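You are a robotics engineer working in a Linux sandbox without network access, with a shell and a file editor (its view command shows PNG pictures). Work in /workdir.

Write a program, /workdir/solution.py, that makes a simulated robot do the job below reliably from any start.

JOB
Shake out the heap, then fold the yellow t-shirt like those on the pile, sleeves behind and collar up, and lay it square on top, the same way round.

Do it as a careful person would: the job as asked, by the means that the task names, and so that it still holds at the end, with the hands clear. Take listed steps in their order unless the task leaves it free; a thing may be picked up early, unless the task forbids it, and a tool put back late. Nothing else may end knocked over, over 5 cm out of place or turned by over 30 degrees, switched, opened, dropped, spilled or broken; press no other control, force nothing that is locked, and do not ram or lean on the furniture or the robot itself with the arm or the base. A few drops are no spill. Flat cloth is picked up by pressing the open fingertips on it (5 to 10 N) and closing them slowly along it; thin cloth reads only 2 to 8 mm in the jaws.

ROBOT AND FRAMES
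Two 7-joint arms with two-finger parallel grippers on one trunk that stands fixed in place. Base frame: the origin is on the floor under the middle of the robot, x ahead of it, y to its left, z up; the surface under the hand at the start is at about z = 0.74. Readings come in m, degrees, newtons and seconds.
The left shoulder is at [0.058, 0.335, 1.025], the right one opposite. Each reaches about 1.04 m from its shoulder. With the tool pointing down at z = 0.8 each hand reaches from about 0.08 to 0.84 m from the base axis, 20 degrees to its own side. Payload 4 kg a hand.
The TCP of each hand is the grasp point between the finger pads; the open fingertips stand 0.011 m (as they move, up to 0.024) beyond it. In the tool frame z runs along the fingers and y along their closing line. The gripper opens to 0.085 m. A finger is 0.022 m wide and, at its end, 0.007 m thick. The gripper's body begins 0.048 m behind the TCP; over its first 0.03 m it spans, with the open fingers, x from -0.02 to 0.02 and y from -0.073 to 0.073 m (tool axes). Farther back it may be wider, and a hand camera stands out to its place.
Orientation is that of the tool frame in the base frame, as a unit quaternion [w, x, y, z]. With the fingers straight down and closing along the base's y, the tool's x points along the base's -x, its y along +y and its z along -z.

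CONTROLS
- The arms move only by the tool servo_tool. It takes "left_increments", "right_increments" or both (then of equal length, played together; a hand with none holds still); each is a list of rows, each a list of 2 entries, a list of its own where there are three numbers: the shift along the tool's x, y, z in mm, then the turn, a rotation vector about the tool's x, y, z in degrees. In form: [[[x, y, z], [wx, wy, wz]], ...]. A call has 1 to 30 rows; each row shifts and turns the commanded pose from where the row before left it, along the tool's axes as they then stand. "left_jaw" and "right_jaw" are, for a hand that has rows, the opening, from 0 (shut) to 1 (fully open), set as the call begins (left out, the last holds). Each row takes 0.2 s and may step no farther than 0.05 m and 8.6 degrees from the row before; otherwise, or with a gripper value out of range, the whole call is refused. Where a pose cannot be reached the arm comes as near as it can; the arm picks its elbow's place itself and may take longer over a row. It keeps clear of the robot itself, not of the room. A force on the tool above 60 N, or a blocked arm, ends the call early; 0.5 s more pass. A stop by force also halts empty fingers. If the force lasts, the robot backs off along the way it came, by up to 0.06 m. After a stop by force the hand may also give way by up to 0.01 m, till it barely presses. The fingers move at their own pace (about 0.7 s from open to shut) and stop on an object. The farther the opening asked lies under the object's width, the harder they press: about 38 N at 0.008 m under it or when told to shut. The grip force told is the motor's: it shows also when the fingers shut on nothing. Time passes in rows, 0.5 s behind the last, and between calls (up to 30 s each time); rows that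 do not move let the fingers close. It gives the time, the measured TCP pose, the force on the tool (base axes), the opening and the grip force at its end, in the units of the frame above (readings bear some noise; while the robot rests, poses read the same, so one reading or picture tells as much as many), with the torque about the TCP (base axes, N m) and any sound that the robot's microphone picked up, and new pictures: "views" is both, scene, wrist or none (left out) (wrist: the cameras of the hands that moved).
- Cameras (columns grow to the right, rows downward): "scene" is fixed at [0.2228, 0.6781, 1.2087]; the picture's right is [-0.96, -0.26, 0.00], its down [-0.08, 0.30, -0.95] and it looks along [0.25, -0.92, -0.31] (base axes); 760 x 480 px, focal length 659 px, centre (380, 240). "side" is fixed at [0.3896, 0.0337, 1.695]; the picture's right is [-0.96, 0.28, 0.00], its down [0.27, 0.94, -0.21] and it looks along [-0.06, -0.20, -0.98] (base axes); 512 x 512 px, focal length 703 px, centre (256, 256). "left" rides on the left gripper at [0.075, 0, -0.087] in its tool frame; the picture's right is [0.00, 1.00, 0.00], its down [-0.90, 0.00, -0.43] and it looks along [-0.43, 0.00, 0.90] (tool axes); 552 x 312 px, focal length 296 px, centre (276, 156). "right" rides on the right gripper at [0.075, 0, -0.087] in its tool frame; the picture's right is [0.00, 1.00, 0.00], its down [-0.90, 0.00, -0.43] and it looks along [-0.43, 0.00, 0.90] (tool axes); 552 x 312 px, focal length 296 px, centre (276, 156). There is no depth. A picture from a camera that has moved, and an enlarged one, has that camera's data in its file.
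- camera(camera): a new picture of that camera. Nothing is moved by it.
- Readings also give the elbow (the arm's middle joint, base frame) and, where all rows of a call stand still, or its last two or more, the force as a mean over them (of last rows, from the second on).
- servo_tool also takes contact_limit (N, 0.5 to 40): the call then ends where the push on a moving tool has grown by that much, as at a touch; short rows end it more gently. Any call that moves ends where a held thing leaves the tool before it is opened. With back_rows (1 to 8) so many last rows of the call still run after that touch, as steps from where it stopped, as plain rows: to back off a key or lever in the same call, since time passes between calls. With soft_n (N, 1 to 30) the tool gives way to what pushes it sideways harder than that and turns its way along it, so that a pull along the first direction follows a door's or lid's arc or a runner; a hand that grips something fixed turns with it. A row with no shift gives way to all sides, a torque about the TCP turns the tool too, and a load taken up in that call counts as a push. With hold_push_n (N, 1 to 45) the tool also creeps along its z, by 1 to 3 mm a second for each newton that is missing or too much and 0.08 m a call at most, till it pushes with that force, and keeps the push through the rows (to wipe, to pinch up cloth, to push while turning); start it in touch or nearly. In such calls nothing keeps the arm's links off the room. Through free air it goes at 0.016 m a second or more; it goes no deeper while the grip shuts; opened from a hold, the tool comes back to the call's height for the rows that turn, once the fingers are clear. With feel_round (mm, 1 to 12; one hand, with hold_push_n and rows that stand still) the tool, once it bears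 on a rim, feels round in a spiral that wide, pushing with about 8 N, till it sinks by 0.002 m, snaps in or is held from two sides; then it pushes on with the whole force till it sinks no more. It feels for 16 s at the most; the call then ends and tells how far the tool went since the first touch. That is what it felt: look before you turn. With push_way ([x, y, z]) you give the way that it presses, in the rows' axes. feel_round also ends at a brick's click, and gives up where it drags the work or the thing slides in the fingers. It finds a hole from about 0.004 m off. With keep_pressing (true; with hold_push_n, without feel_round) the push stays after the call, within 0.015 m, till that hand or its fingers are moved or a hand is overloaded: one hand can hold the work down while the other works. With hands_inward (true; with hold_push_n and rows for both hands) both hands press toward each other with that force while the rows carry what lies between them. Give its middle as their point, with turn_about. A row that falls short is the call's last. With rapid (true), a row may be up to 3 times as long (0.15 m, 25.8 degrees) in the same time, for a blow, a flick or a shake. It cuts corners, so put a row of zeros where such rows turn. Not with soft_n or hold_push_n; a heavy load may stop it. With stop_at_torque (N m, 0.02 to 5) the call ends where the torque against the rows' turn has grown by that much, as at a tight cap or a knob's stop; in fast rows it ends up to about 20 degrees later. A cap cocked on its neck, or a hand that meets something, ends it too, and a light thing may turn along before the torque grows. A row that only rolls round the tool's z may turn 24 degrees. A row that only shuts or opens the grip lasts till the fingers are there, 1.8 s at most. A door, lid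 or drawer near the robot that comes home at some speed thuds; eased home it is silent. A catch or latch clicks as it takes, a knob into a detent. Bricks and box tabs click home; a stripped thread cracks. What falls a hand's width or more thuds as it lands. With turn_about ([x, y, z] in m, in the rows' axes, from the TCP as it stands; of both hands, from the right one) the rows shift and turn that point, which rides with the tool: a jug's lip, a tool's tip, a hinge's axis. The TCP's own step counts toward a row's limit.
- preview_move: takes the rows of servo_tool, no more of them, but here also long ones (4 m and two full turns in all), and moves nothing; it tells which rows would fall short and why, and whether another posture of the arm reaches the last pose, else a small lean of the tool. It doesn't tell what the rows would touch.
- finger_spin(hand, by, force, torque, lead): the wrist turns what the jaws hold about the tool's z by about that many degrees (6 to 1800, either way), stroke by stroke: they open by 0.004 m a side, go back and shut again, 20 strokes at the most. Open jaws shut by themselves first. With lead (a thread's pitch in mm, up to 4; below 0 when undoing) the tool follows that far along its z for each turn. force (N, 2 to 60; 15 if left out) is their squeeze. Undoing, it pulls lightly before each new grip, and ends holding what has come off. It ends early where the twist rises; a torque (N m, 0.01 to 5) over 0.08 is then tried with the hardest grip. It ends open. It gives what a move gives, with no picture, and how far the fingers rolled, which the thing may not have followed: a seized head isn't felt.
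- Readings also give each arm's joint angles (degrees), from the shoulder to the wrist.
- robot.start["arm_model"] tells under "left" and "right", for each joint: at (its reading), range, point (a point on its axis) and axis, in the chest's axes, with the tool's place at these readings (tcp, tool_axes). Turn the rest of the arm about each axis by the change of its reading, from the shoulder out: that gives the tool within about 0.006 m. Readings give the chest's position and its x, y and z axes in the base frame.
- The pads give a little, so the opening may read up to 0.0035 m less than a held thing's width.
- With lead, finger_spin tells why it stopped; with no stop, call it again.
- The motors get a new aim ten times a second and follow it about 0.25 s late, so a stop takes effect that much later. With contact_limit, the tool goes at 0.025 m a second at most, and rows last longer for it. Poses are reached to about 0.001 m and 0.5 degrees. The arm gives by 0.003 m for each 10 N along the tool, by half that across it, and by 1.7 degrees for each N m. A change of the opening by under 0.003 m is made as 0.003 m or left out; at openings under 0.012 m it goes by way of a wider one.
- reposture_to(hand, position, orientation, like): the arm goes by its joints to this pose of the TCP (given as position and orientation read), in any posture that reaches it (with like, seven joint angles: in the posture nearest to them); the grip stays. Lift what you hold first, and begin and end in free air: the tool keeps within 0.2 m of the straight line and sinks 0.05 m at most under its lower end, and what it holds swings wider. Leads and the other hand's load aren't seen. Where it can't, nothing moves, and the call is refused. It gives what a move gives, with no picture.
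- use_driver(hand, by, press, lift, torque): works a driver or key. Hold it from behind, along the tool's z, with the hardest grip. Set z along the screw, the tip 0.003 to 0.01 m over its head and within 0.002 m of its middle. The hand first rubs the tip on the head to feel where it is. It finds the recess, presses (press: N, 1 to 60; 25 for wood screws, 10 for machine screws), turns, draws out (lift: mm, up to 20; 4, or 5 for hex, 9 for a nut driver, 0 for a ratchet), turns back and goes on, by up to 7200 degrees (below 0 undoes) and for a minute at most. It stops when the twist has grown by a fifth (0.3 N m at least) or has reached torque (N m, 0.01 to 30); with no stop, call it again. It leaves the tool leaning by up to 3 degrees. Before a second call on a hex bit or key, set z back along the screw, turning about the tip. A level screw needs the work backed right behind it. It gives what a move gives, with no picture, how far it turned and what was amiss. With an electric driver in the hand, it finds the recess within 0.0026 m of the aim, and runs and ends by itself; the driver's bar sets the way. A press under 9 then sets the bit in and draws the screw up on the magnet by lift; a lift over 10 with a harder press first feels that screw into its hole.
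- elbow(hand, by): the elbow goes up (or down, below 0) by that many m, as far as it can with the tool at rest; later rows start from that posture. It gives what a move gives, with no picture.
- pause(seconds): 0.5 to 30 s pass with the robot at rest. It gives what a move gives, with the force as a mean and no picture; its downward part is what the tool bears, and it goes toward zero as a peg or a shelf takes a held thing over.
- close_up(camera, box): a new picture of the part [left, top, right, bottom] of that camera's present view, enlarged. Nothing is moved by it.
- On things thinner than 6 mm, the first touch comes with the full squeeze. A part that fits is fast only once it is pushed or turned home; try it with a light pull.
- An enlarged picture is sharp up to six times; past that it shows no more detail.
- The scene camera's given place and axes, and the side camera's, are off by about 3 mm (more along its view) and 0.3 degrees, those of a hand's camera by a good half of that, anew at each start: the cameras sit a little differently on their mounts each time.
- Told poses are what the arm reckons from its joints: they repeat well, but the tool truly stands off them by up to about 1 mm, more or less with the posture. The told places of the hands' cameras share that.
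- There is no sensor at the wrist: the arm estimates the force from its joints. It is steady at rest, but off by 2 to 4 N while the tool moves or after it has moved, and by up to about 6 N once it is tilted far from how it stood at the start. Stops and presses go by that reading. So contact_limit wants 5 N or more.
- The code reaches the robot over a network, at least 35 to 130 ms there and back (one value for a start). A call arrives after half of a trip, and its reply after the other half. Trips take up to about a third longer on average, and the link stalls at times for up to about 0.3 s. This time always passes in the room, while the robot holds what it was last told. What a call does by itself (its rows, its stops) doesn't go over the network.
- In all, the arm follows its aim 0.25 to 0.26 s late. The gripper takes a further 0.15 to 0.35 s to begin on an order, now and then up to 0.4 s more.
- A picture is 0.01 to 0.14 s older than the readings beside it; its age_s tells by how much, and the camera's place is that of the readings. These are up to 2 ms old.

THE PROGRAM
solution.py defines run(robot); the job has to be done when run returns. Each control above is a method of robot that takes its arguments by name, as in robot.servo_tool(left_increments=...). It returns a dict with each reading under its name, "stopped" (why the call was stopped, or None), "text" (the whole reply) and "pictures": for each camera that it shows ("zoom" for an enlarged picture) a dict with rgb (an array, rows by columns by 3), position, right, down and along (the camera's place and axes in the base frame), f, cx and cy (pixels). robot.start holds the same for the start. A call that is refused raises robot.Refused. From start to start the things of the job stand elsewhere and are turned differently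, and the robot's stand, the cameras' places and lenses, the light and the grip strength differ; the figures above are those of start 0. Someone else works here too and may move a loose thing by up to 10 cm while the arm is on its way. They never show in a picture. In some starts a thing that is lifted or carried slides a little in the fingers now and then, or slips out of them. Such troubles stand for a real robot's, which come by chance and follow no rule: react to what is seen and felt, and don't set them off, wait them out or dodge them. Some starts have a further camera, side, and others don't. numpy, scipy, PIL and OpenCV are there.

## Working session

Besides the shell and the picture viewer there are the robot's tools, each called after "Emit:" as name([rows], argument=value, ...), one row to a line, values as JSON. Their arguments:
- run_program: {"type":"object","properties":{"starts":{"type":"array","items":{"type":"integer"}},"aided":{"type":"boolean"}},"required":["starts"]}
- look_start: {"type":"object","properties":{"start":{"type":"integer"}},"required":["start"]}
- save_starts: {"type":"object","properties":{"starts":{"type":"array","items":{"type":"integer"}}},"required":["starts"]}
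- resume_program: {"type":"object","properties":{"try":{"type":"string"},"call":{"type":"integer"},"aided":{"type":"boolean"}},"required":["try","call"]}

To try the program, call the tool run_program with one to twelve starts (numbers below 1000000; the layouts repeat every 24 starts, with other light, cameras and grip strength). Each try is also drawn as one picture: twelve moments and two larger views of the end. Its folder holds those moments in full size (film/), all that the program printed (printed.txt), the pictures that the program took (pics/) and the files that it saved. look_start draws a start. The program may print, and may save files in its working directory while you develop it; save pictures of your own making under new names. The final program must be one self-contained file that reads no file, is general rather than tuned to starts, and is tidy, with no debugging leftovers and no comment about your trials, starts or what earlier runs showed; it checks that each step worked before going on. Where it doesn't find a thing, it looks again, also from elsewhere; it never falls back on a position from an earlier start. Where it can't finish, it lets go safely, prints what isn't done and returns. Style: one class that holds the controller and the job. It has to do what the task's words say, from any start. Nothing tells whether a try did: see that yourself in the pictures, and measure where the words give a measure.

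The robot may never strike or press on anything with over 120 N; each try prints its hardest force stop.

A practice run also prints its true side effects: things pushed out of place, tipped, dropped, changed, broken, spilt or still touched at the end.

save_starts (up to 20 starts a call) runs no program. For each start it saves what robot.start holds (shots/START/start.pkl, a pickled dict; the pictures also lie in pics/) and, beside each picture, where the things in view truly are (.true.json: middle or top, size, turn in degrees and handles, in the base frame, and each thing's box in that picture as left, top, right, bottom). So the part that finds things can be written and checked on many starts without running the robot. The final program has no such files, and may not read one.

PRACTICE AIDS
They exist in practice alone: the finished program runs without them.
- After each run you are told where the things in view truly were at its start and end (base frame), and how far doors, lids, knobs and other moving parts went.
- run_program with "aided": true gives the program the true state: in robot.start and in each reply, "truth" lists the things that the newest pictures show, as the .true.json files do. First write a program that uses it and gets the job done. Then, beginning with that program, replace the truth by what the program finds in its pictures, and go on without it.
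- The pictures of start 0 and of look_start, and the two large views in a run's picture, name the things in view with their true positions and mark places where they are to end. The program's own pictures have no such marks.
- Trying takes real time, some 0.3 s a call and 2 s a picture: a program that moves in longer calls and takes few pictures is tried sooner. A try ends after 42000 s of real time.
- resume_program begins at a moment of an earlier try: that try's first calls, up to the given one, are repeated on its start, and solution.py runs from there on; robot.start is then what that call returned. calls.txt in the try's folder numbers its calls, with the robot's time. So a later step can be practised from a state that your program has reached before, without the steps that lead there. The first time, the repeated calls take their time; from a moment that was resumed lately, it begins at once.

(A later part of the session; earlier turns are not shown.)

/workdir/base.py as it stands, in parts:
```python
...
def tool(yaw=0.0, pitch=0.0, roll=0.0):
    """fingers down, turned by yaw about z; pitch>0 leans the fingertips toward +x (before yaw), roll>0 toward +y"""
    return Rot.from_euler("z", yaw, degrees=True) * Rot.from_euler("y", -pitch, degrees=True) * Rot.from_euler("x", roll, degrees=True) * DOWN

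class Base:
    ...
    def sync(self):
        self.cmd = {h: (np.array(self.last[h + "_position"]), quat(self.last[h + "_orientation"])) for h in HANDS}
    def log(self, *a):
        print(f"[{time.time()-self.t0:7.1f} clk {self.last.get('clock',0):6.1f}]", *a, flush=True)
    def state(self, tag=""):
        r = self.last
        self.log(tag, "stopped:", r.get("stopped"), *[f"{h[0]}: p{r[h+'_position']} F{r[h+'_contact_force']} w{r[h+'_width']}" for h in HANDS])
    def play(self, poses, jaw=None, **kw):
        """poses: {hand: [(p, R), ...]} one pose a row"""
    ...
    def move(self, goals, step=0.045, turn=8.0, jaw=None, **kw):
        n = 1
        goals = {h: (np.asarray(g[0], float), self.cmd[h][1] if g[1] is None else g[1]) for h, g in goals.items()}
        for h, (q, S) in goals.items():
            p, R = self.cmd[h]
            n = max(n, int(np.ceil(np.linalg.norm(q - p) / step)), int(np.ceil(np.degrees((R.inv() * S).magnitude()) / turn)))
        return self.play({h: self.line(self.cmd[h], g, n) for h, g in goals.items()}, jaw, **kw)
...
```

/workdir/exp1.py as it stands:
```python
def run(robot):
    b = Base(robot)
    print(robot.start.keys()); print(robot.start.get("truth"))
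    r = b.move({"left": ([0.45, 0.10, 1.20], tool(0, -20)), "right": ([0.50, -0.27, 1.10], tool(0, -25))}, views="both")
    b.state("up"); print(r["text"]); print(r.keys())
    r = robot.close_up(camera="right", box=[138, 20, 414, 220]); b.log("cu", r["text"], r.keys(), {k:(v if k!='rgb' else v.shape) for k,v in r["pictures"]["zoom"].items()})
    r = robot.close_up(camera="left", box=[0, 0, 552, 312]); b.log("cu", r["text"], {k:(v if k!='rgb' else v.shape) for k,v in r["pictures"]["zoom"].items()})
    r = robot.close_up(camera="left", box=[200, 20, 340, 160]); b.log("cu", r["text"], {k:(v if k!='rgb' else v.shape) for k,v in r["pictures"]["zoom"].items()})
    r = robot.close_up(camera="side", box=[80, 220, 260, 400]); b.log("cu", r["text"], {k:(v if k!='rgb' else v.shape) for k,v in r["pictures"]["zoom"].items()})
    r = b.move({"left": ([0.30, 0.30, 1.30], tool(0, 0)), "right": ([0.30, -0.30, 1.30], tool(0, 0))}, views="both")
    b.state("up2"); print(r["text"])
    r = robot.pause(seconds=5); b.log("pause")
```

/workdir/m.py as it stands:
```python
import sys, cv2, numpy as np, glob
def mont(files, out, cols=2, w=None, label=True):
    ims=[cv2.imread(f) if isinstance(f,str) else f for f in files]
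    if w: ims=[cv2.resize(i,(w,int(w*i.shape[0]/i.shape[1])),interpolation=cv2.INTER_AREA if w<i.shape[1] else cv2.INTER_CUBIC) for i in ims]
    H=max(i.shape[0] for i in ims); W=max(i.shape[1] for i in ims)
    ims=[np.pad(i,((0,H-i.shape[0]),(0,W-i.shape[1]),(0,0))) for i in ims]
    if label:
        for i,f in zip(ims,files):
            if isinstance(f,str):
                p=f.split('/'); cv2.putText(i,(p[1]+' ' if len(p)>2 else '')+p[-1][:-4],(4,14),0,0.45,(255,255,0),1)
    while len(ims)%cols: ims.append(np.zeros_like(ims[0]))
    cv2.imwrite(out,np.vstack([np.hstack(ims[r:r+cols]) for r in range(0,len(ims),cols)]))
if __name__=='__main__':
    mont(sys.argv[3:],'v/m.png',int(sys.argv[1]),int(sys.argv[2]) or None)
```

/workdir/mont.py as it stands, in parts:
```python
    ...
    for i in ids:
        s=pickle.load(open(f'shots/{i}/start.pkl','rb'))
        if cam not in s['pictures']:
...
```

View /workdir/v/m.png

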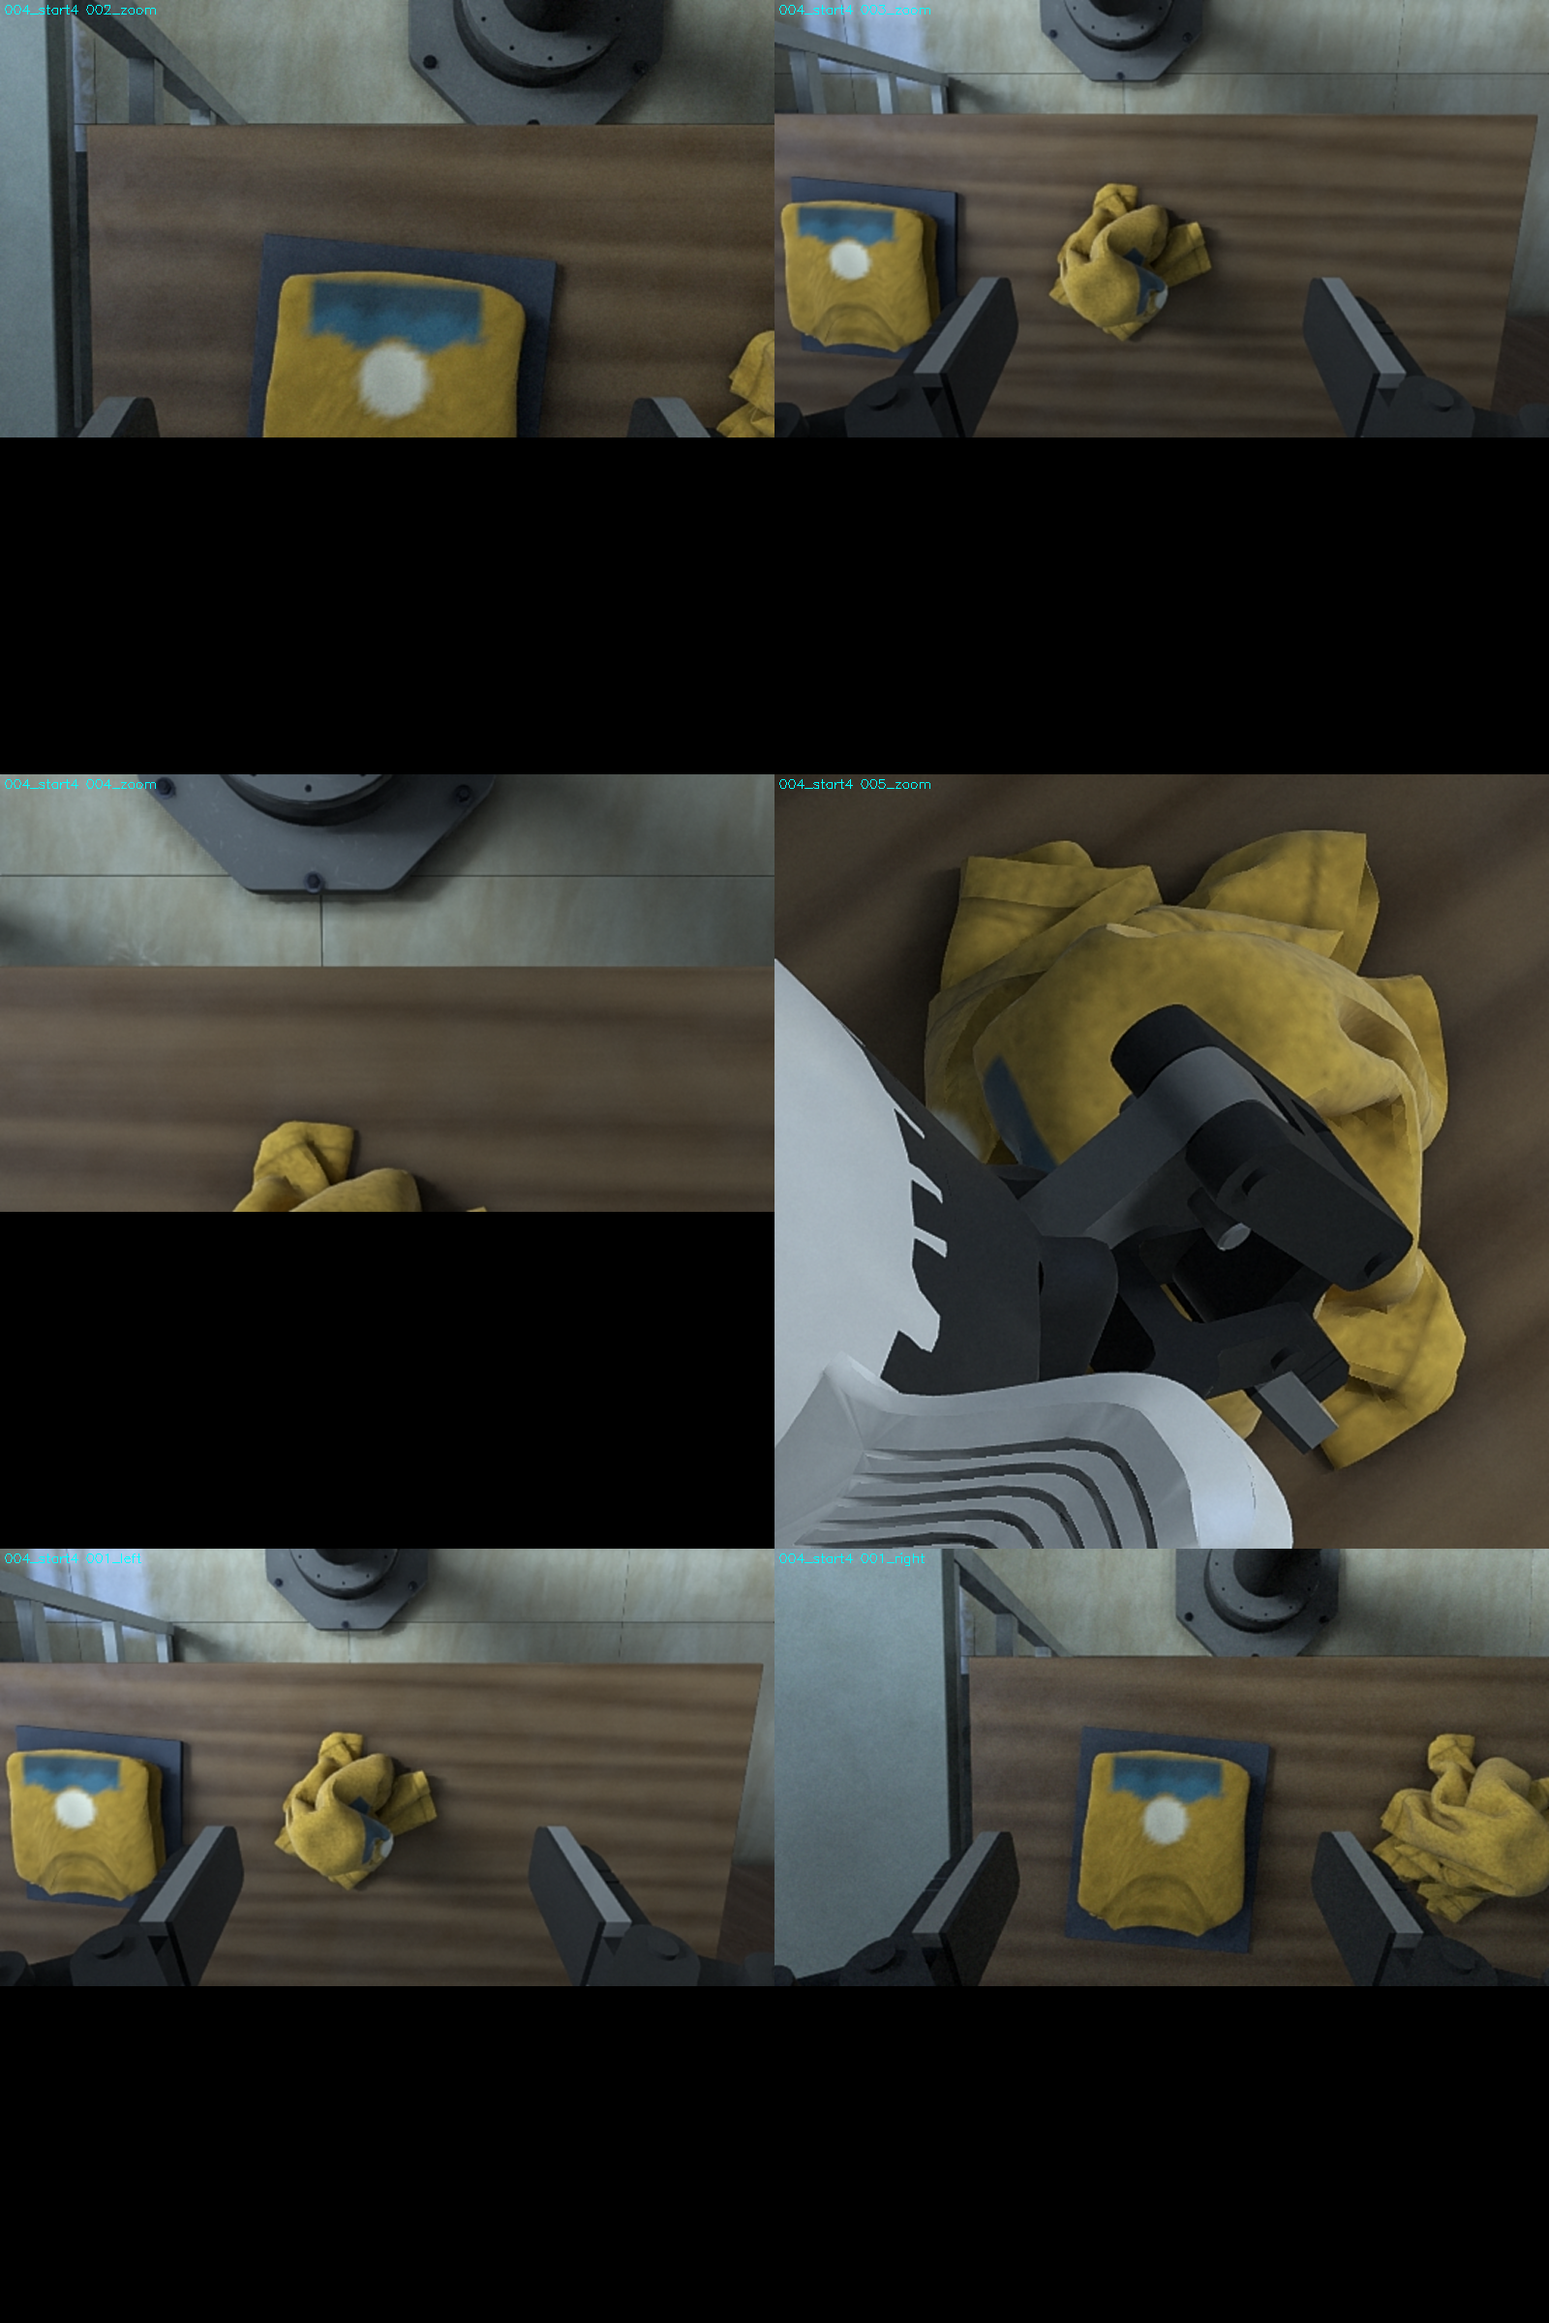

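```bash
cd /workdir; cat > kin.py <<'EOF'
import numpy as np, pickle
from scipy.spatial.transform import Rotation as Rot
from scipy.optimize import least_squares
from base import tool
S=pickle.load(open('shots/0/start.pkl','rb')); M=S['arm_model']; CH=np.array(S['chest position'])
def rod(a,t):
    K=np.array([[0,-a[2],a[1]],[a[2],0,-a[0]],[-a[1],a[0],0]]); return np.eye(3)+np.sin(t)*K+(1-np.cos(t))*K@K
def fk(h,q,pts=False):
    m=M[h]; R=np.eye(3); t=np.zeros(3); P=[]
    for i in range(7):
        a=np.array(m['axis'][i]); a/=np.linalg.norm(a); p=np.array(m['point'][i])
        P.append(R@p+t+CH)
        Ri=rod(a,np.radians(q[i]-m['at'][i])); t=t+R@(p-Ri@p); R=R@Ri
    out=(R@np.array(m['tcp'])+t+CH, R@np.array(m['tool_axes']).T)
    return out+(np.array(P),) if pts else out
def ik(h,p,R,q0=None):
    m=M[h]; q0=np.array(m['at'] if q0 is None else q0); lo,hi=np.array(m['range']).T
    Rm=R.as_matrix()
    def f(q):
        a,B=fk(h,q); return np.r_[(a-p)*100, (B-Rm).ravel()*20,(q-q0)*0.001]
    r=least_squares(f,np.clip(q0,lo+1,hi-1),bounds=(lo,hi))
    a,B=fk(h,r.x)
    return r.x,np.linalg.norm(a-p),np.degrees(Rot.from_matrix(B.T@Rm).magnitude())
if __name__=='__main__':
    for z in [0.76,0.9,1.0,1.1,1.2,1.3]:
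        print('z',z)
        for y in [-0.3,-0.1,0.1,0.3,0.5]:
            row=[]
            for x in [0.25,0.35,0.45,0.55,0.65,0.75,0.85]:
                q,e,a=ik('left',np.array([x,y,z]),tool(90))
                row.append(f"{'ok ' if e<0.002 and a<0.5 else 'NO '}{q[5]:4.0f}/{q[6]:4.0f}")
            print(y,' | '.join(row))
EOF
python3 kin.py
cat > ortho.py <<'EOF'
import numpy as np, cv2, json, sys
def load(f):
    c=json.load(open(f[:-4]+'.json')); c={k:np.array(v) if isinstance(v,list) else v for k,v in c.items()}
    c['rgb']=cv2.imread(f)[...,::-1].copy(); return c
def proj(c,P):
    d=P-c['position']; w=d@c['along']; w=np.where(w>1e-3,w,np.nan)
    return np.stack([c['cx']+c['f']*(d@c['right'])/w,c['cy']+c['f']*(d@c['down'])/w],-1)
def ortho(c,x0=0.95,x1=0.15,y0=0.7,y1=-0.6,res=0.002,z=0.742):
    X,Y=np.meshgrid(np.arange(x0,x1,-res),np.arange(y0,y1,-res),indexing='ij')
    uv=np.nan_to_num(proj(c,np.stack([X,Y,X*0+z],-1)),nan=-9).astype(np.float32)-0.5
    return cv2.remap(c['rgb'],uv[...,0],uv[...,1],cv2.INTER_LINEAR)
EOF
```

```text
z 0.76
-0.3 ok   65/   7 | ok   73/  16 | NO   92/  32 | NO   88/  37 | NO   81/  42 | NO   73/  47 | NO   65/  51
-0.1 ok   35/  20 | ok   41/  26 | ok   51/  32 | ok   64/  38 | ok   88/  50 | NO   87/  58 | NO   77/  61
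0.1 ok   13/  57 | ok   22/  54 | ok   33/  53 | ok   45/  54 | ok   60/  57 | ok   86/  67 | NO   86/  73
0.3 NO   73/ -14 | ok   11/  89 | ok   25/  79 | ok   38/  74 | ok   53/  74 | ok   73/  78 | NO   89/  87
0.5 ok    6/ 123 | ok   18/ 108 | ok   30/  99 | ok   43/  94 | ok   57/  93 | ok   79/  96 | NO   87/ 102
z 0.9
-0.3 ok   82/   7 | ok   92/  18 | NO  103/  32 | NO   97/  37 | NO   89/  42 | NO   81/  47 | NO   72/  51
-0.1 ok   57/   9 | ok   62/  20 | ok   69/  30 | ok   81/  39 | NO  104/  54 | NO   95/  57 | NO   85/  61
0.1 ok   45/  25 | ok   49/  36 | ok   55/  45 | ok   65/  51 | ok   78/  57 | NO  104/  72 | NO   94/  73
0.3 ok   41/  85 | ok   44/  72 | ok   50/  71 | ok   59/  72 | ok   71/  74 | ok   91/  80 | NO   97/  87
0.5 ok   42/ 127 | ok   46/ 109 | ok   53/ 100 | ok   62/  95 | ok   75/  94 | ok  102/ 102 | NO   95/ 102
z 1.0
-0.3 ok  100/  10 | NO  112/  25 | NO  107/  31 | NO  101/  37 | NO   93/  42 | NO   84/  47 | NO   75/  51
-0.1 ok   74/   9 | ok   78/  21 | ok   85/  30 | ok   98/  41 | NO  108/  54 | NO   99/  57 | NO   89/  61
0.1 ok   65/  34 | ok   67/  40 | ok   72/  46 | ok   80/  52 | ok   94/  59 | NO  109/  71 | NO   98/  73
0.3 ok   68/ 101 | ok   64/  82 | ok   68/  74 | ok   75/  74 | ok   86/  75 | NO  112/  88 | NO  102/  87
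0.5 ok   65/ 134 | ok   65/ 116 | ok   70/ 103 | ok   77/  97 | ok   90/  95 | NO  111/ 104 | NO  100/ 102
z 1.1
-0.3 NO  117/  17 | NO  116/  24 | NO  110/  31 | NO  104/  37 | NO   96/  42 | NO   87/  47 | NO   77/  51
-0.1 ok   91/  11 | ok   95/  22 | ok  104/  33 | NO  117/  48 | NO  111/  53 | NO  102/  57 | NO   91/  61
0.1 ok   83/  43 | ok   85/  42 | ok   89/  47 | ok   98/  54 | NO  117/  69 | NO  112/  71 | NO  101/  73
0.3 ok   89/ 103 | ok   84/  87 | ok   85/  77 | ok   92/  75 | ok  106/  78 | NO  116/  87 | NO  104/  87
0.5 ok   84/ 135 | ok   84/ 118 | ok   87/ 104 | ok   95/  98 | ok  112/ 100 | NO  114/ 103 | NO  102/ 101
z 1.2
-0.3 NO  117/  17 | NO  117/  23 | NO  112/  31 | NO  105/  37 | NO   97/  42 | NO   88/  47 | NO   78/  51
-0.1 ok  110/  13 | ok  117/  25 | NO  117/  42 | NO  117/  49 | NO  113/  53 | NO  103/  57 | NO   92/  61
0.1 ok  106/  67 | ok  103/  42 | ok  109/  48 | NO  117/  65 | NO  117/  69 | NO  113/  71 | NO  102/  73
0.3 ok  106/ 102 | ok  102/  87 | ok  104/  76 | ok  113/  76 | NO  117/  87 | NO  117/  88 | NO  106/  87
0.5 ok  102/ 135 | ok  102/ 118 | ok  106/ 104 | ok  117/ 101 | NO  117/ 106 | NO  115/ 103 | NO  103/ 101
z 1.3
-0.3 NO  117/  17 | NO  117/  23 | NO  111/  30 | NO  104/  36 | NO   96/  42 | NO   87/  47 | NO   77/  51
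-0.1 NO  117/  24 | NO  117/  34 | NO  117/  42 | NO  117/  49 | NO  113/  53 | NO  102/  57 | NO   92/  61
0.1 NO  117/  45 | NO  117/  52 | NO  117/  60 | NO  117/  65 | NO  117/  69 | NO  113/  71 | NO  101/  73
0.3 NO  117/  81 | NO  117/  83 | NO  117/  86 | NO  117/  87 | NO  117/  87 | NO  117/  87 | NO  105/  87
0.5 NO  117/ 132 | NO  117/ 120 | NO  117/ 114 | NO  117/ 109 | NO  117/ 106 | NO  115/ 103 | NO  103/ 101
```

```bash
cd /workdir; cat >> base.py <<'EOF'
    def hold(self, hands, n=3, jaw=None, **kw):
        return self.play({h: [self.cmd[h]] * n for h in hands}, jaw, **kw)
    def shirt(self):
        for t in self.last.get("truth") or []:
            if t["name"] == "yellow t-shirt": return t
    def pinch(self, goals, opening=0.5, z0=0.79, push=7):
        hs = list(goals)
        self.move({h: ([g[0][0], g[0][1], z0], g[1]) for h, g in goals.items()}, jaw={h: opening for h in hs})
        self.move({h: ([g[0][0], g[0][1], 0.768], g[1]) for h, g in goals.items()}, step=0.01)
        self.state("above")
        self.hold(hs, 5, hold_push_n=push); self.sync(); self.state("pressed")
        self.hold(hs, 8, jaw={h: 0 for h in hs}, hold_push_n=push); self.sync(); self.state("shut")
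EOF
cat > exp2.py <<'EOF'
def run(robot):
    b = Base(robot)
    t = [t for t in robot.start["truth"] if t["name"] == "yellow t-shirt"][0]
    c = np.array(t["own_corners"][0]); mid = np.array(t["centre"])
    g = np.array([0.475, 0.125, 0.74])
    b.move({"left": ([g[0], g[1], 0.92], tool(0)), "right": ([0.45, -0.25, 1.05], tool(-90))}, views="wrist")
    b.pinch({"left": (g, tool(0))})
    print(b.last["text"])
    b.move({"left": ([g[0], g[1], 0.85], None)}, step=0.02, views="both"); b.state("lift"); print(b.shirt())
    b.move({"left": ([0.5, 0.15, 1.1], None)}, step=0.04, views="both"); b.state("lift"); print(b.shirt())
    b.move({"left": ([0.55, 0.15, 1.33], tool(0, 40)), "right": ([0.55, -0.3, 1.0], tool(0, 0, 0))}, step=0.04, views="both"); b.state("lift"); print(b.shirt())
    b.move({"right": ([0.55, -0.3, 1.0], tool(90, 60))}, step=0.04, views="both"); b.state("look"); print(b.shirt())
    robot.camera(camera="side")
EOF
cat base.py exp2.py > solution.py
```

```text
(no output)
```

Emit:
run_program(starts=[4], aided=true)

```text
start 4: the program ran to its end; ended at 22 s after 10 calls; force stops 0; side effects: child tee is still touched; picture: runs/005_start4/film.png
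truly, at the start (base frame, m): yellow t-shirt middle [0.555, 0.062, 0.774], its own corners (two of the hem, then the upper outer ends) [[0.453, 0.084, 0.742], [0.535, 0.036, 0.741], [0.601, -0.024, 0.743], [0.561, 0.166, 0.741]], the middle of its top edge [0.662, 0.062, 0.751], 23% lying open; folded yellow t-shirt middle [0.566, -0.266, 0.778], turned -95.0 degrees; folded yellow t-shirt middle [0.569, -0.263, 0.758], turned -96.0 degrees; pile board middle [0.57, -0.264, 0.744], turned -95.0 degrees
truly, at the end (base frame, m): yellow t-shirt middle [0.587, 0.154, 1.154], its own corners (two of the hem, then the upper outer ends) [[0.539, 0.189, 1.137], [0.637, 0.092, 1.009], [0.557, 0.206, 0.981], [0.539, 0.183, 1.205]], the middle of its top edge [0.582, 0.118, 1.104], 14% lying open; folded yellow t-shirt middle [0.566, -0.266, 0.778], turned -95.0 degrees; folded yellow t-shirt middle [0.569, -0.263, 0.758], turned -96.0 degrees; pile board middle [0.57, -0.264, 0.744], turned -95.0 degrees
eft_elbow: [0.3781, 0.3239, 1.3001]
right_position: [0.45, -0.25, 1.0501]
right_orientation: [0.0, 0.707, 0.707, 0.0]
right_contact_force: [0.1, 0.4, 0.6]
right_mean force: [0.1, 0.42, 0.59]
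right_ft_torque: [-0.04, -0.09, -0.11]
right_width: 0.0853
right_grasp_force: 0.1
right_joint angles: [-18.4, 16.8, -39.8, 90.1, 11.0, 77.1, 67.3]
right_elbow: [0.1701, -0.3741, 1.429]
left joints allow a turn about the tool's z of: [80.0, -360.0]
chest position: [-0.0, -0.0001, 1.0249]
chest axes: [[1.0, 0.0, 0.0001], [0.0, 1.0, 0.0], [-0.0001, 0.0, 1.0]]
[   83.4 clk   12.3] lift stopped: None l: p[0.474, 0.1259, 0.8472] F[0.1, 0.0, 1.2] w0.0015 r: p[0.4502, -0.2499, 1.0501] F[0.1, 0.4, 0.6] w0.0853
{'name': 'yellow t-shirt', 'centre': [0.545, 0.07, 0.778], 'corners': [[0.44, 0.064, 0.746], [0.603, -0.022, 0.752], [0.648, 0.084, 0.742], [0.52, 0.188, 0.746]], 'top_z': 0.852, 'own_corners': [[0.439, 0.074, 0.742], [0.534, 0.036, 0.741], [0.606, -0.011, 0.743], [0.526, 0.175, 0.741]], 'lies_open': 0.22, 'neck': [0.648, 0.082, 0.751]}
[  107.1 clk   15.2] lift stopped: None l: p[0.5006, 0.1493, 1.0962] F[0.9, 1.1, 1.2] w0.0015 r: p[0.4501, -0.2499, 1.0501] F[0.5, 0.5, 0.9] w0.0853
{'name': 'yellow t-shirt', 'centre': [0.521, 0.155, 0.908], 'corners': [[0.444, 0.095, 0.872], [0.512, 0.067, 0.792], [0.602, 0.173, 0.818], [0.507, 0.238, 0.745]], 'top_z': 1.08, 'own_corners': [[0.484, 0.208, 0.899], [0.531, 0.081, 0.758], [0.516, 0.22, 0.741], [0.482, 0.196, 0.962]], 'lies_open': 0.15, 'neck': [0.501, 0.125, 0.858]}
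[  132.5 clk   18.3] lift stopped: None l: p[0.5503, 0.1485, 1.3265] F[1.4, 0.5, -1.0] w0.0015 r: p[0.5496, -0.2999, 0.9999] F[-0.4, 1.0, 0.7] w0.0853
{'name': 'yellow t-shirt', 'centre': [0.589, 0.153, 1.155], 'corners': [[0.553, 0.069, 1.113], [0.637, 0.069, 1.046], [0.651, 0.215, 1.074], [0.559, 0.222, 0.989]], 'top_z': 1.327, 'own_corners': [[0.54, 0.188, 1.137], [0.644, 0.091, 1.011], [0.563, 0.205, 0.98], [0.54, 0.182, 1.205]], 'lies_open': 0.15, 'neck': [0.585, 0.118, 1.105]}
[  159.2 clk   21.4] look stopped: None l: p[0.5502, 0.1489, 1.3262] F[-1.3, 0.2, 0.4] w0.0015 r: p[0.5492, -0.2995, 1.0003] F[2.7, 0.2, 1.7] w0.0853
{'name': 'yellow t-shirt', 'centre': [0.587, 0.154, 1.154], 'corners': [[0.547, 0.071, 1.113], [0.631, 0.07, 1.044], [0.647, 0.215, 1.073], [0.552, 0.223, 0.989]], 'top_z': 1.327, 'own_corners': [[0.539, 0.189, 1.137], [0.637, 0.092, 1.009], [0.557, 0.206, 0.981], [0.54, 0.183, 1.205]], 'lies_open': 0.14, 'neck': [0.582, 0.118, 1.104]}
```

```bash
cd /workdir; grep '^\[' runs/005_start4/printed.txt | cut -c1-200; cat runs/005_start4/calls.txt; ls runs/005_start4/pics/*.png; P=runs/005_start4/pics; python3 m.py 3 500 $P/001_left.png $P/006_left.png $P/006_scene.png $P/007_scene.png $P/009_right.png $P/009_scene.png
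```

```text
[   18.1 clk    6.2] above stopped: None l: p[0.4751, 0.1249, 0.7686] F[1.1, -0.3, 0.9] w0.0428 r: p[0.4501, -0.2499, 1.0501] F[0.1, 0.4, 0.6] w0.0853
[   33.6 clk    7.8] pressed stopped: None l: p[0.4757, 0.1237, 0.7646] F[-0.4, 0.6, 6.1] w0.0432 r: p[0.45, -0.25, 1.0502] F[0.1, 0.4, 0.6] w0.0853
[   65.9 clk   10.7] shut stopped: None l: p[0.4764, 0.1237, 0.7676] F[0.5, -0.5, 7.2] w0.002 r: p[0.45, -0.25, 1.0501] F[0.1, 0.4, 0.6] w0.0853
[   83.4 clk   12.3] lift stopped: None l: p[0.474, 0.1259, 0.8472] F[0.1, 0.0, 1.2] w0.0015 r: p[0.4502, -0.2499, 1.0501] F[0.1, 0.4, 0.6] w0.0853
[  107.1 clk   15.2] lift stopped: None l: p[0.5006, 0.1493, 1.0962] F[0.9, 1.1, 1.2] w0.0015 r: p[0.4501, -0.2499, 1.0501] F[0.5, 0.5, 0.9] w0.0853
[  132.5 clk   18.3] lift stopped: None l: p[0.5503, 0.1485, 1.3265] F[1.4, 0.5, -1.0] w0.0015 r: p[0.5496, -0.2999, 0.9999] F[-0.4, 1.0, 0.7] w0.0853
[  159.2 clk   21.4] look stopped: None l: p[0.5502, 0.1489, 1.3262] F[-1.3, 0.2, 0.4] w0.0015 r: p[0.5492, -0.2995, 1.0003] F[2.7, 0.2, 1.7] w0.0853
1 3.1 s servo_tool
2 4.9 s servo_tool
3 6.2 s servo_tool
4 7.8 s servo_tool
5 10.7 s servo_tool
6 12.3 s servo_tool
7 15.2 s servo_tool
8 18.3 s servo_tool
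9 21.4 s servo_tool
10 21.6 s camera
runs/005_start4/pics/000_left.png
runs/005_start4/pics/000_right.png
runs/005_start4/pics/000_scene.png
runs/005_start4/pics/000_side.png
runs/005_start4/pics/001_left.png
runs/005_start4/pics/001_right.png
runs/005_start4/pics/007_left.png
runs/005_start4/pics/007_scene.png
runs/005_start4/pics/008_left.png
runs/005_start4/pics/008_scene.png
runs/005_start4/pics/009_left.png
runs/005_start4/pics/009_right.png
runs/005_start4/pics/009_scene.png
runs/005_start4/pics/010_right.png
runs/005_start4/pics/010_scene.png
runs/005_start4/pics/011_side.png[ WARN:0@0.017] global loadsave.cpp:275 findDecoder imread_('runs/005_start4/pics/006_left.png'): can't open/read file: check file path/integrity
[ WARN:0@0.017] global loadsave.cpp:275 findDecoder imread_('runs/005_start4/pics/006_scene.png'): can't open/read file: check file path/integrity
Traceback (most recent call last):
  File "/workdir/m.py", line 14, in <module>
    mont(sys.argv[3:],'v/m.png',int(sys.argv[1]),int(sys.argv[2]) or None)
    ~~~~^^^^^^^^^^^^^^^^^^^^^^^^^^^^^^^^^^^^^^^^^^^^^^^^^^^^^^^^^^^^^^^^^^
  File "/workdir/m.py", line 4, in mont
    if w: ims=[cv2.resize(i,(w,int(w*i.shape[0]/i.shape[1])),interpolation=cv2.INTER_AREA if w<i.shape[1] else cv2.INTER_CUBIC) for i in ims]
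                                     ^^^^^^^
AttributeError: 'NoneType' object has no attribute 'shape'
```

View /workdir/v/m.png

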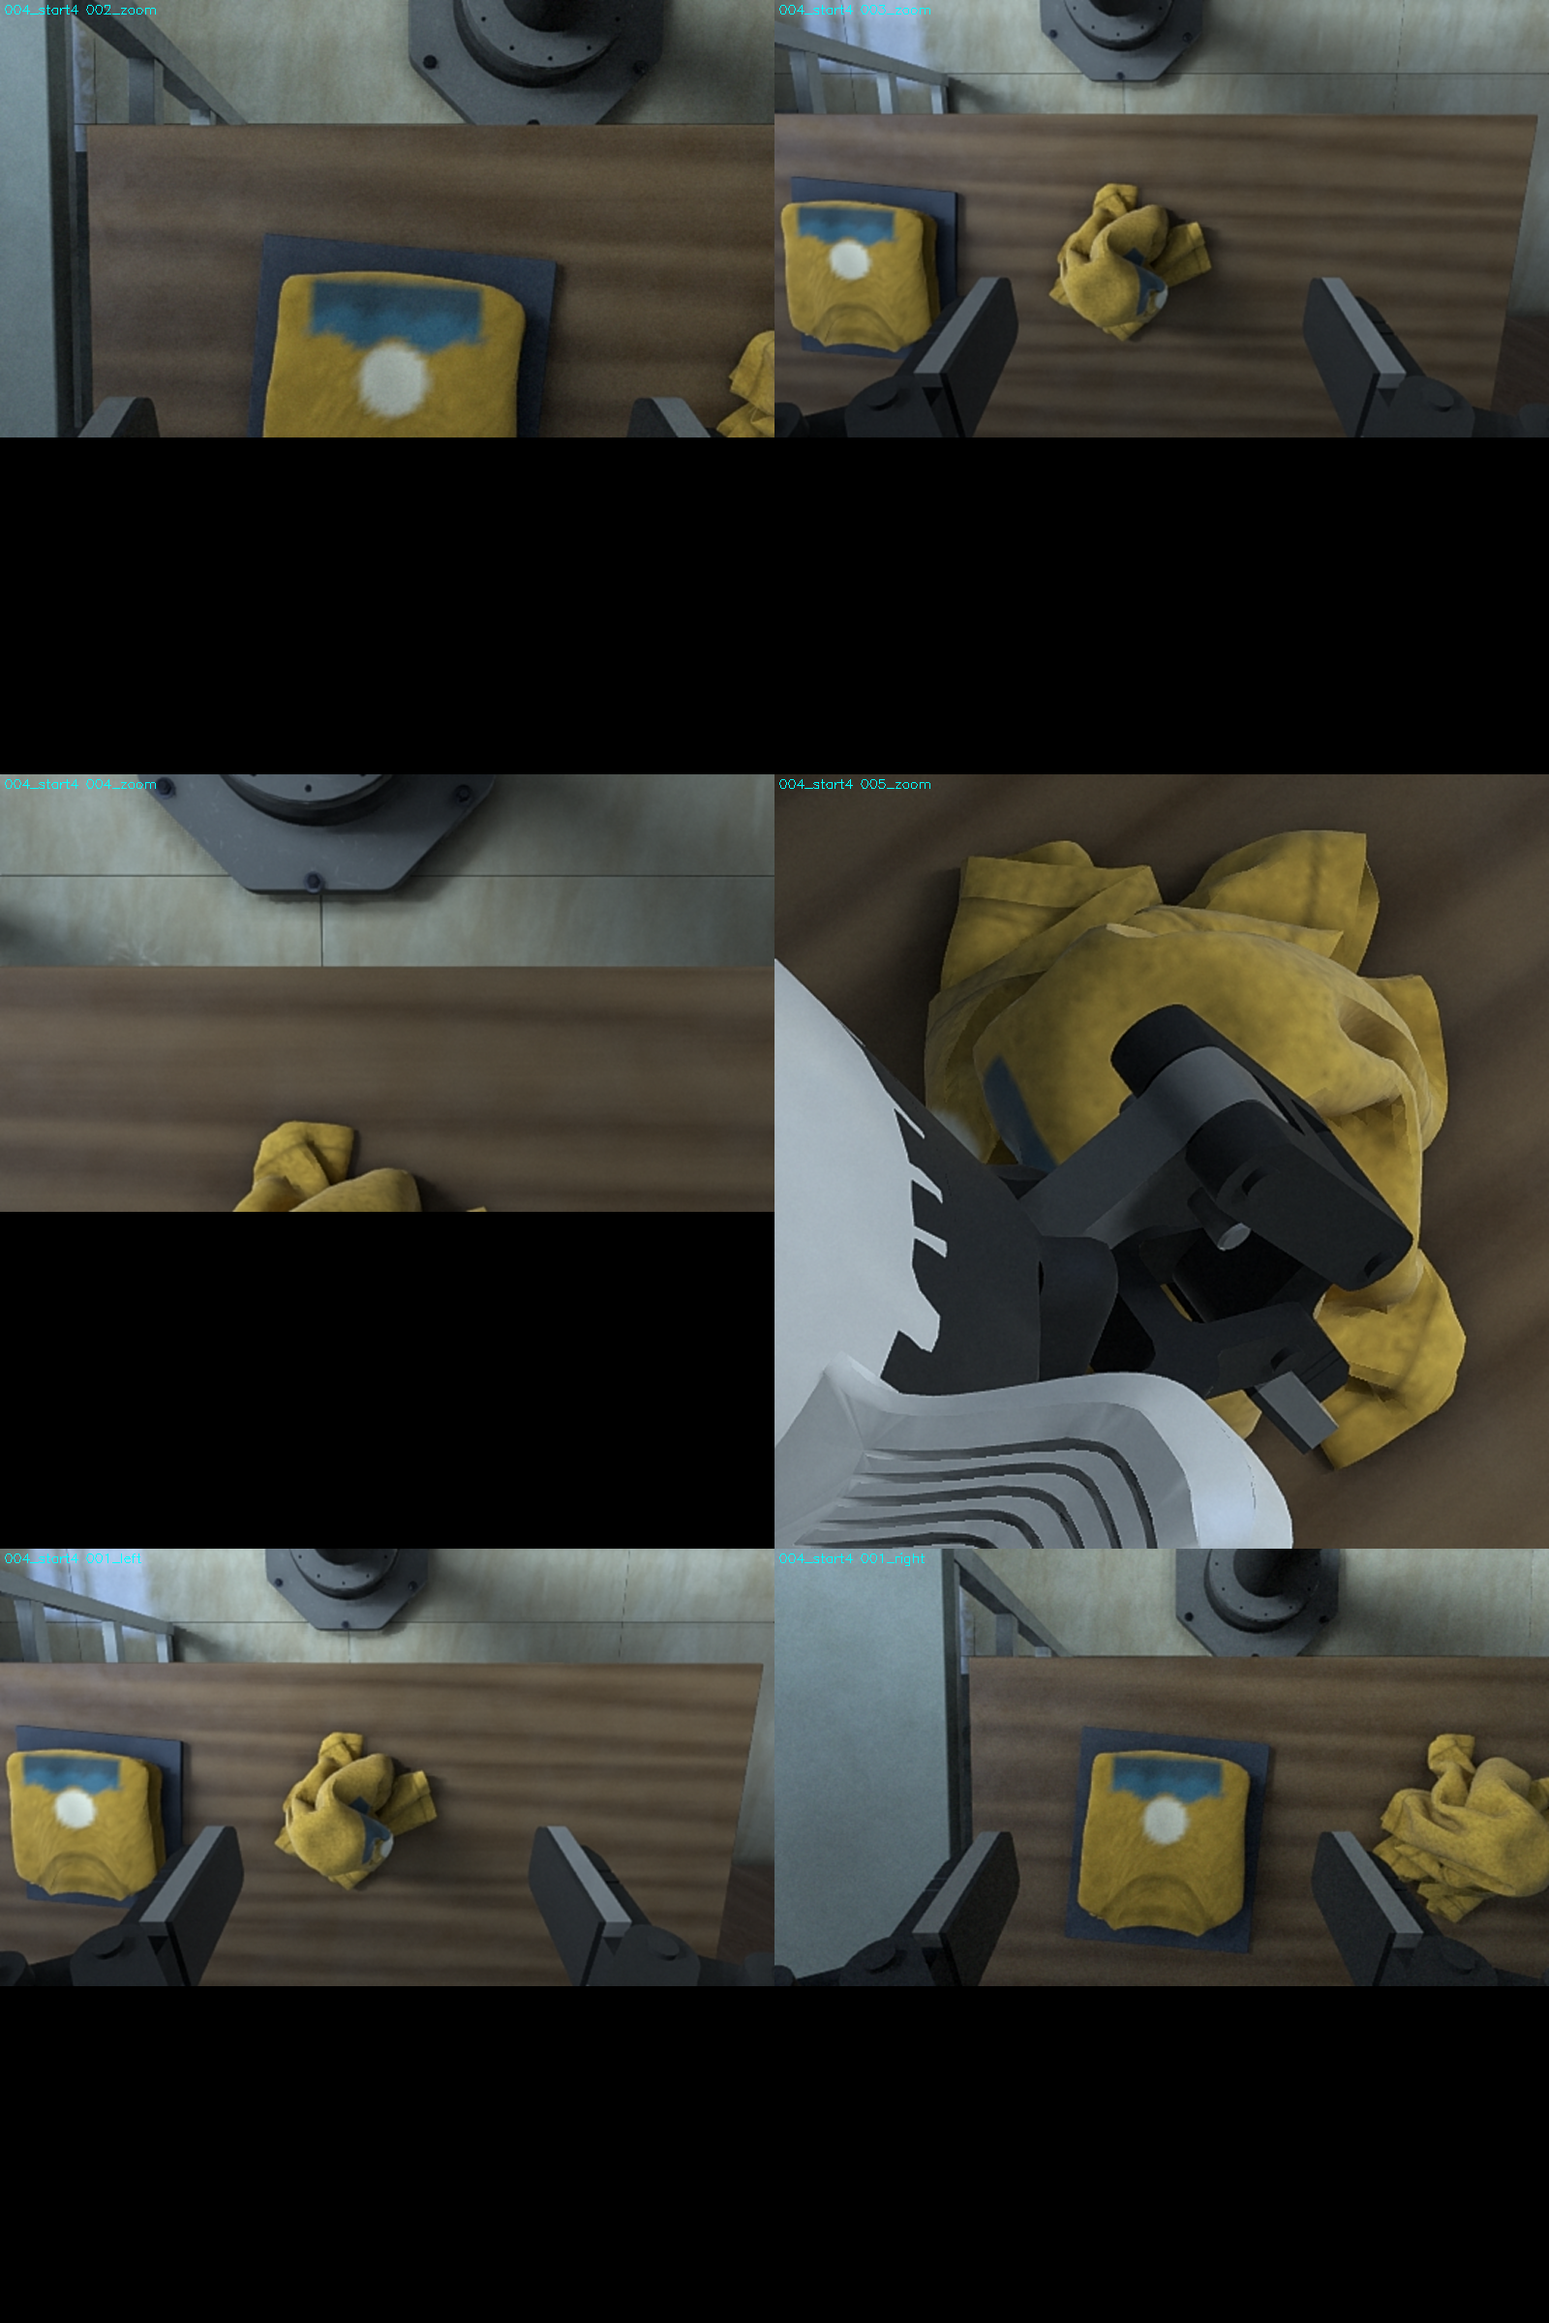

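```bash
cd /workdir; sed -i "s/^if __name__=='__main__':/if __name__=='__main__':\n    cv2.imwrite('v\/m.png',np.zeros((8,8,3),np.uint8))/" m.py; P=runs/005_start4/pics; python3 m.py 3 500 $P/001_left.png $P/007_left.png $P/010_right.png $P/007_scene.png $P/008_scene.png $P/010_scene.png
```

```text
(no output)
```

View /workdir/v/m.png

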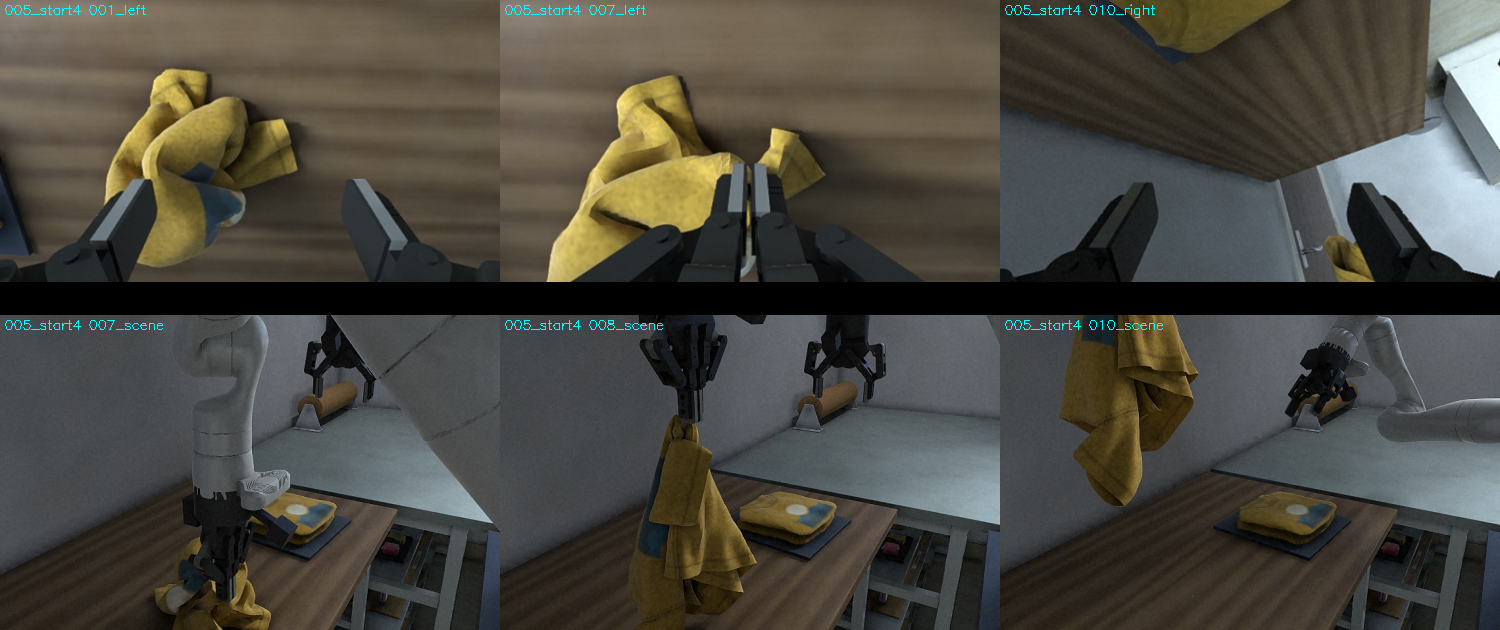

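```bash
cd /workdir; cat > st.py <<'EOF'
import pickle, numpy as np, cv2, glob
from ortho import *
ims=[]
for i in range(24):
    s=pickle.load(open(f'shots/{i}/start.pkl','rb'))
    out=None
    for c in ['scene','side','left','right']:
        o=ortho(s['pictures'][c],x0=1.05,x1=0.1,y0=1.0,y1=-0.9,res=0.006,z=0.74)
        if c in('left','right'):
            p=dict(s['pictures'][c]); m=np.ones_like(p['rgb']); m[195:,:185]=0; m[195:,370:]=0; p['rgb']=m
            o=o*ortho(p,x0=1.05,x1=0.1,y0=1.0,y1=-0.9,res=0.006,z=0.74)
        out=o if out is None else np.where(o.sum(2,keepdims=True)>0,o,out)
    out=out[...,::-1].copy()
    for x in [0.2,0.4,0.6,0.8,1.0]:
        for y in np.arange(-0.8,1.01,0.2): cv2.circle(out,(int((1.0-y)/0.006),int((1.05-x)/0.006)),1,(0,0,255) if abs(y)<1e-3 else (255,255,255),-1)
    cv2.putText(out,str(i),(3,15),0,0.5,(0,255,255),1)
    ims.append(out)
cv2.imwrite('v/m.png',np.vstack([np.hstack(ims[r:r+4]) for r in range(0,24,4)]))
for i in range(0,24,2):
    s=pickle.load(open(f'shots/{i}/start.pkl','rb'))
    for c in ['left','right']:
        a=cv2.GaussianBlur(s['pictures'][c]['rgb'].astype(np.float32),(0,0),1)[:190]+2
        gb=np.log(a[...,1]/a[...,2]); rg=np.log(a[...,0]/a[...,1])
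        y=gb>0.65; w=(gb>0.1)&(gb<0.55)&(rg>0.1)
        f=lambda v:np.round(np.percentile(v,[5,50,95]),2) if len(v) else None
        print(i,c[0],'Y',f(gb[y]),f(rg[y]),'W',f(gb[w]),f(rg[w]))
EOF
python3 st.py
```

```text
0 l Y [0.66 0.74 0.8 ] [0.11 0.14 0.18] W [0.16 0.21 0.25] [0.1  0.12 0.14]
0 r Y [0.67 0.8  0.85] [0.15 0.17 0.21] W [0.12 0.2  0.38] [0.11 0.14 0.16]
2 l Y [0.68 0.82 0.98] [0.19 0.21 0.28] W [0.2  0.28 0.32] [0.17 0.19 0.22]
2 r Y [0.68 0.83 0.88] [0.17 0.19 0.21] W [0.14 0.23 0.29] [0.14 0.17 0.2 ]
4 l Y [0.67 0.75 1.03] [0.11 0.14 0.21] W [0.15 0.21 0.24] [0.1  0.11 0.14]
4 r Y [0.67 0.79 0.87] [0.12 0.14 0.16] W [0.15 0.24 0.34] [0.1  0.13 0.16]
6 l Y [0.68 0.79 0.97] [0.15 0.17 0.21] W [0.14 0.22 0.26] [0.12 0.15 0.17]
6 r Y [0.67 0.79 0.84] [0.12 0.14 0.16] W [0.14 0.2  0.28] [0.1  0.12 0.14]
8 l Y [0.67 0.76 0.89] [0.15 0.17 0.22] W [0.13 0.23 0.27] [0.12 0.15 0.17]
8 r Y [0.69 0.83 0.89] [0.17 0.19 0.22] W [0.11 0.23 0.33] [0.13 0.17 0.21]
10 l Y [0.67 0.74 0.84] [0.09 0.13 0.18] W [0.16 0.21 0.25] [0.1  0.11 0.14]
10 r Y [0.67 0.8  0.97] [0.18 0.21 0.26] W [0.17 0.26 0.33] [0.15 0.19 0.23]
12 l Y [0.67 0.75 0.85] [0.12 0.15 0.2 ] W [0.16 0.23 0.27] [0.11 0.13 0.16]
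12 r Y [0.67 0.77 0.85] [0.16 0.18 0.24] W [0.14 0.2  0.27] [0.13 0.17 0.2 ]
14 l Y [0.68 0.8  1.05] [0.2  0.23 0.34] W [0.22 0.27 0.31] [0.19 0.21 0.24]
14 r Y [0.65 0.7  0.87] [0.15 0.17 0.19] W [0.2  0.24 0.29] [0.13 0.16 0.18]
16 l Y [0.67 0.75 0.9 ] [0.11 0.13 0.2 ] W [0.15 0.21 0.25] [0.1  0.11 0.14]
16 r Y [0.68 0.77 0.82] [0.09 0.12 0.14] W [0.17 0.21 0.27] [0.1  0.11 0.13]
18 l Y [0.68 0.79 1.01] [0.15 0.18 0.25] W [0.16 0.24 0.29] [0.15 0.18 0.2 ]
18 r Y [0.68 0.82 0.9 ] [0.22 0.24 0.28] W [0.19 0.26 0.41] [0.2  0.24 0.28]
20 l Y [0.66 0.75 0.92] [0.13 0.16 0.24] W [0.15 0.22 0.26] [0.12 0.14 0.17]
20 r Y [0.66 0.76 0.79] [0.12 0.13 0.17] W [0.11 0.16 0.33] [0.1  0.12 0.15]
22 l Y [0.67 0.75 0.89] [0.14 0.17 0.23] W [0.14 0.21 0.25] [0.11 0.13 0.15]
22 r Y [0.68 0.83 0.95] [0.23 0.28 0.32] W [0.21 0.28 0.33] [0.2  0.24 0.27]
```

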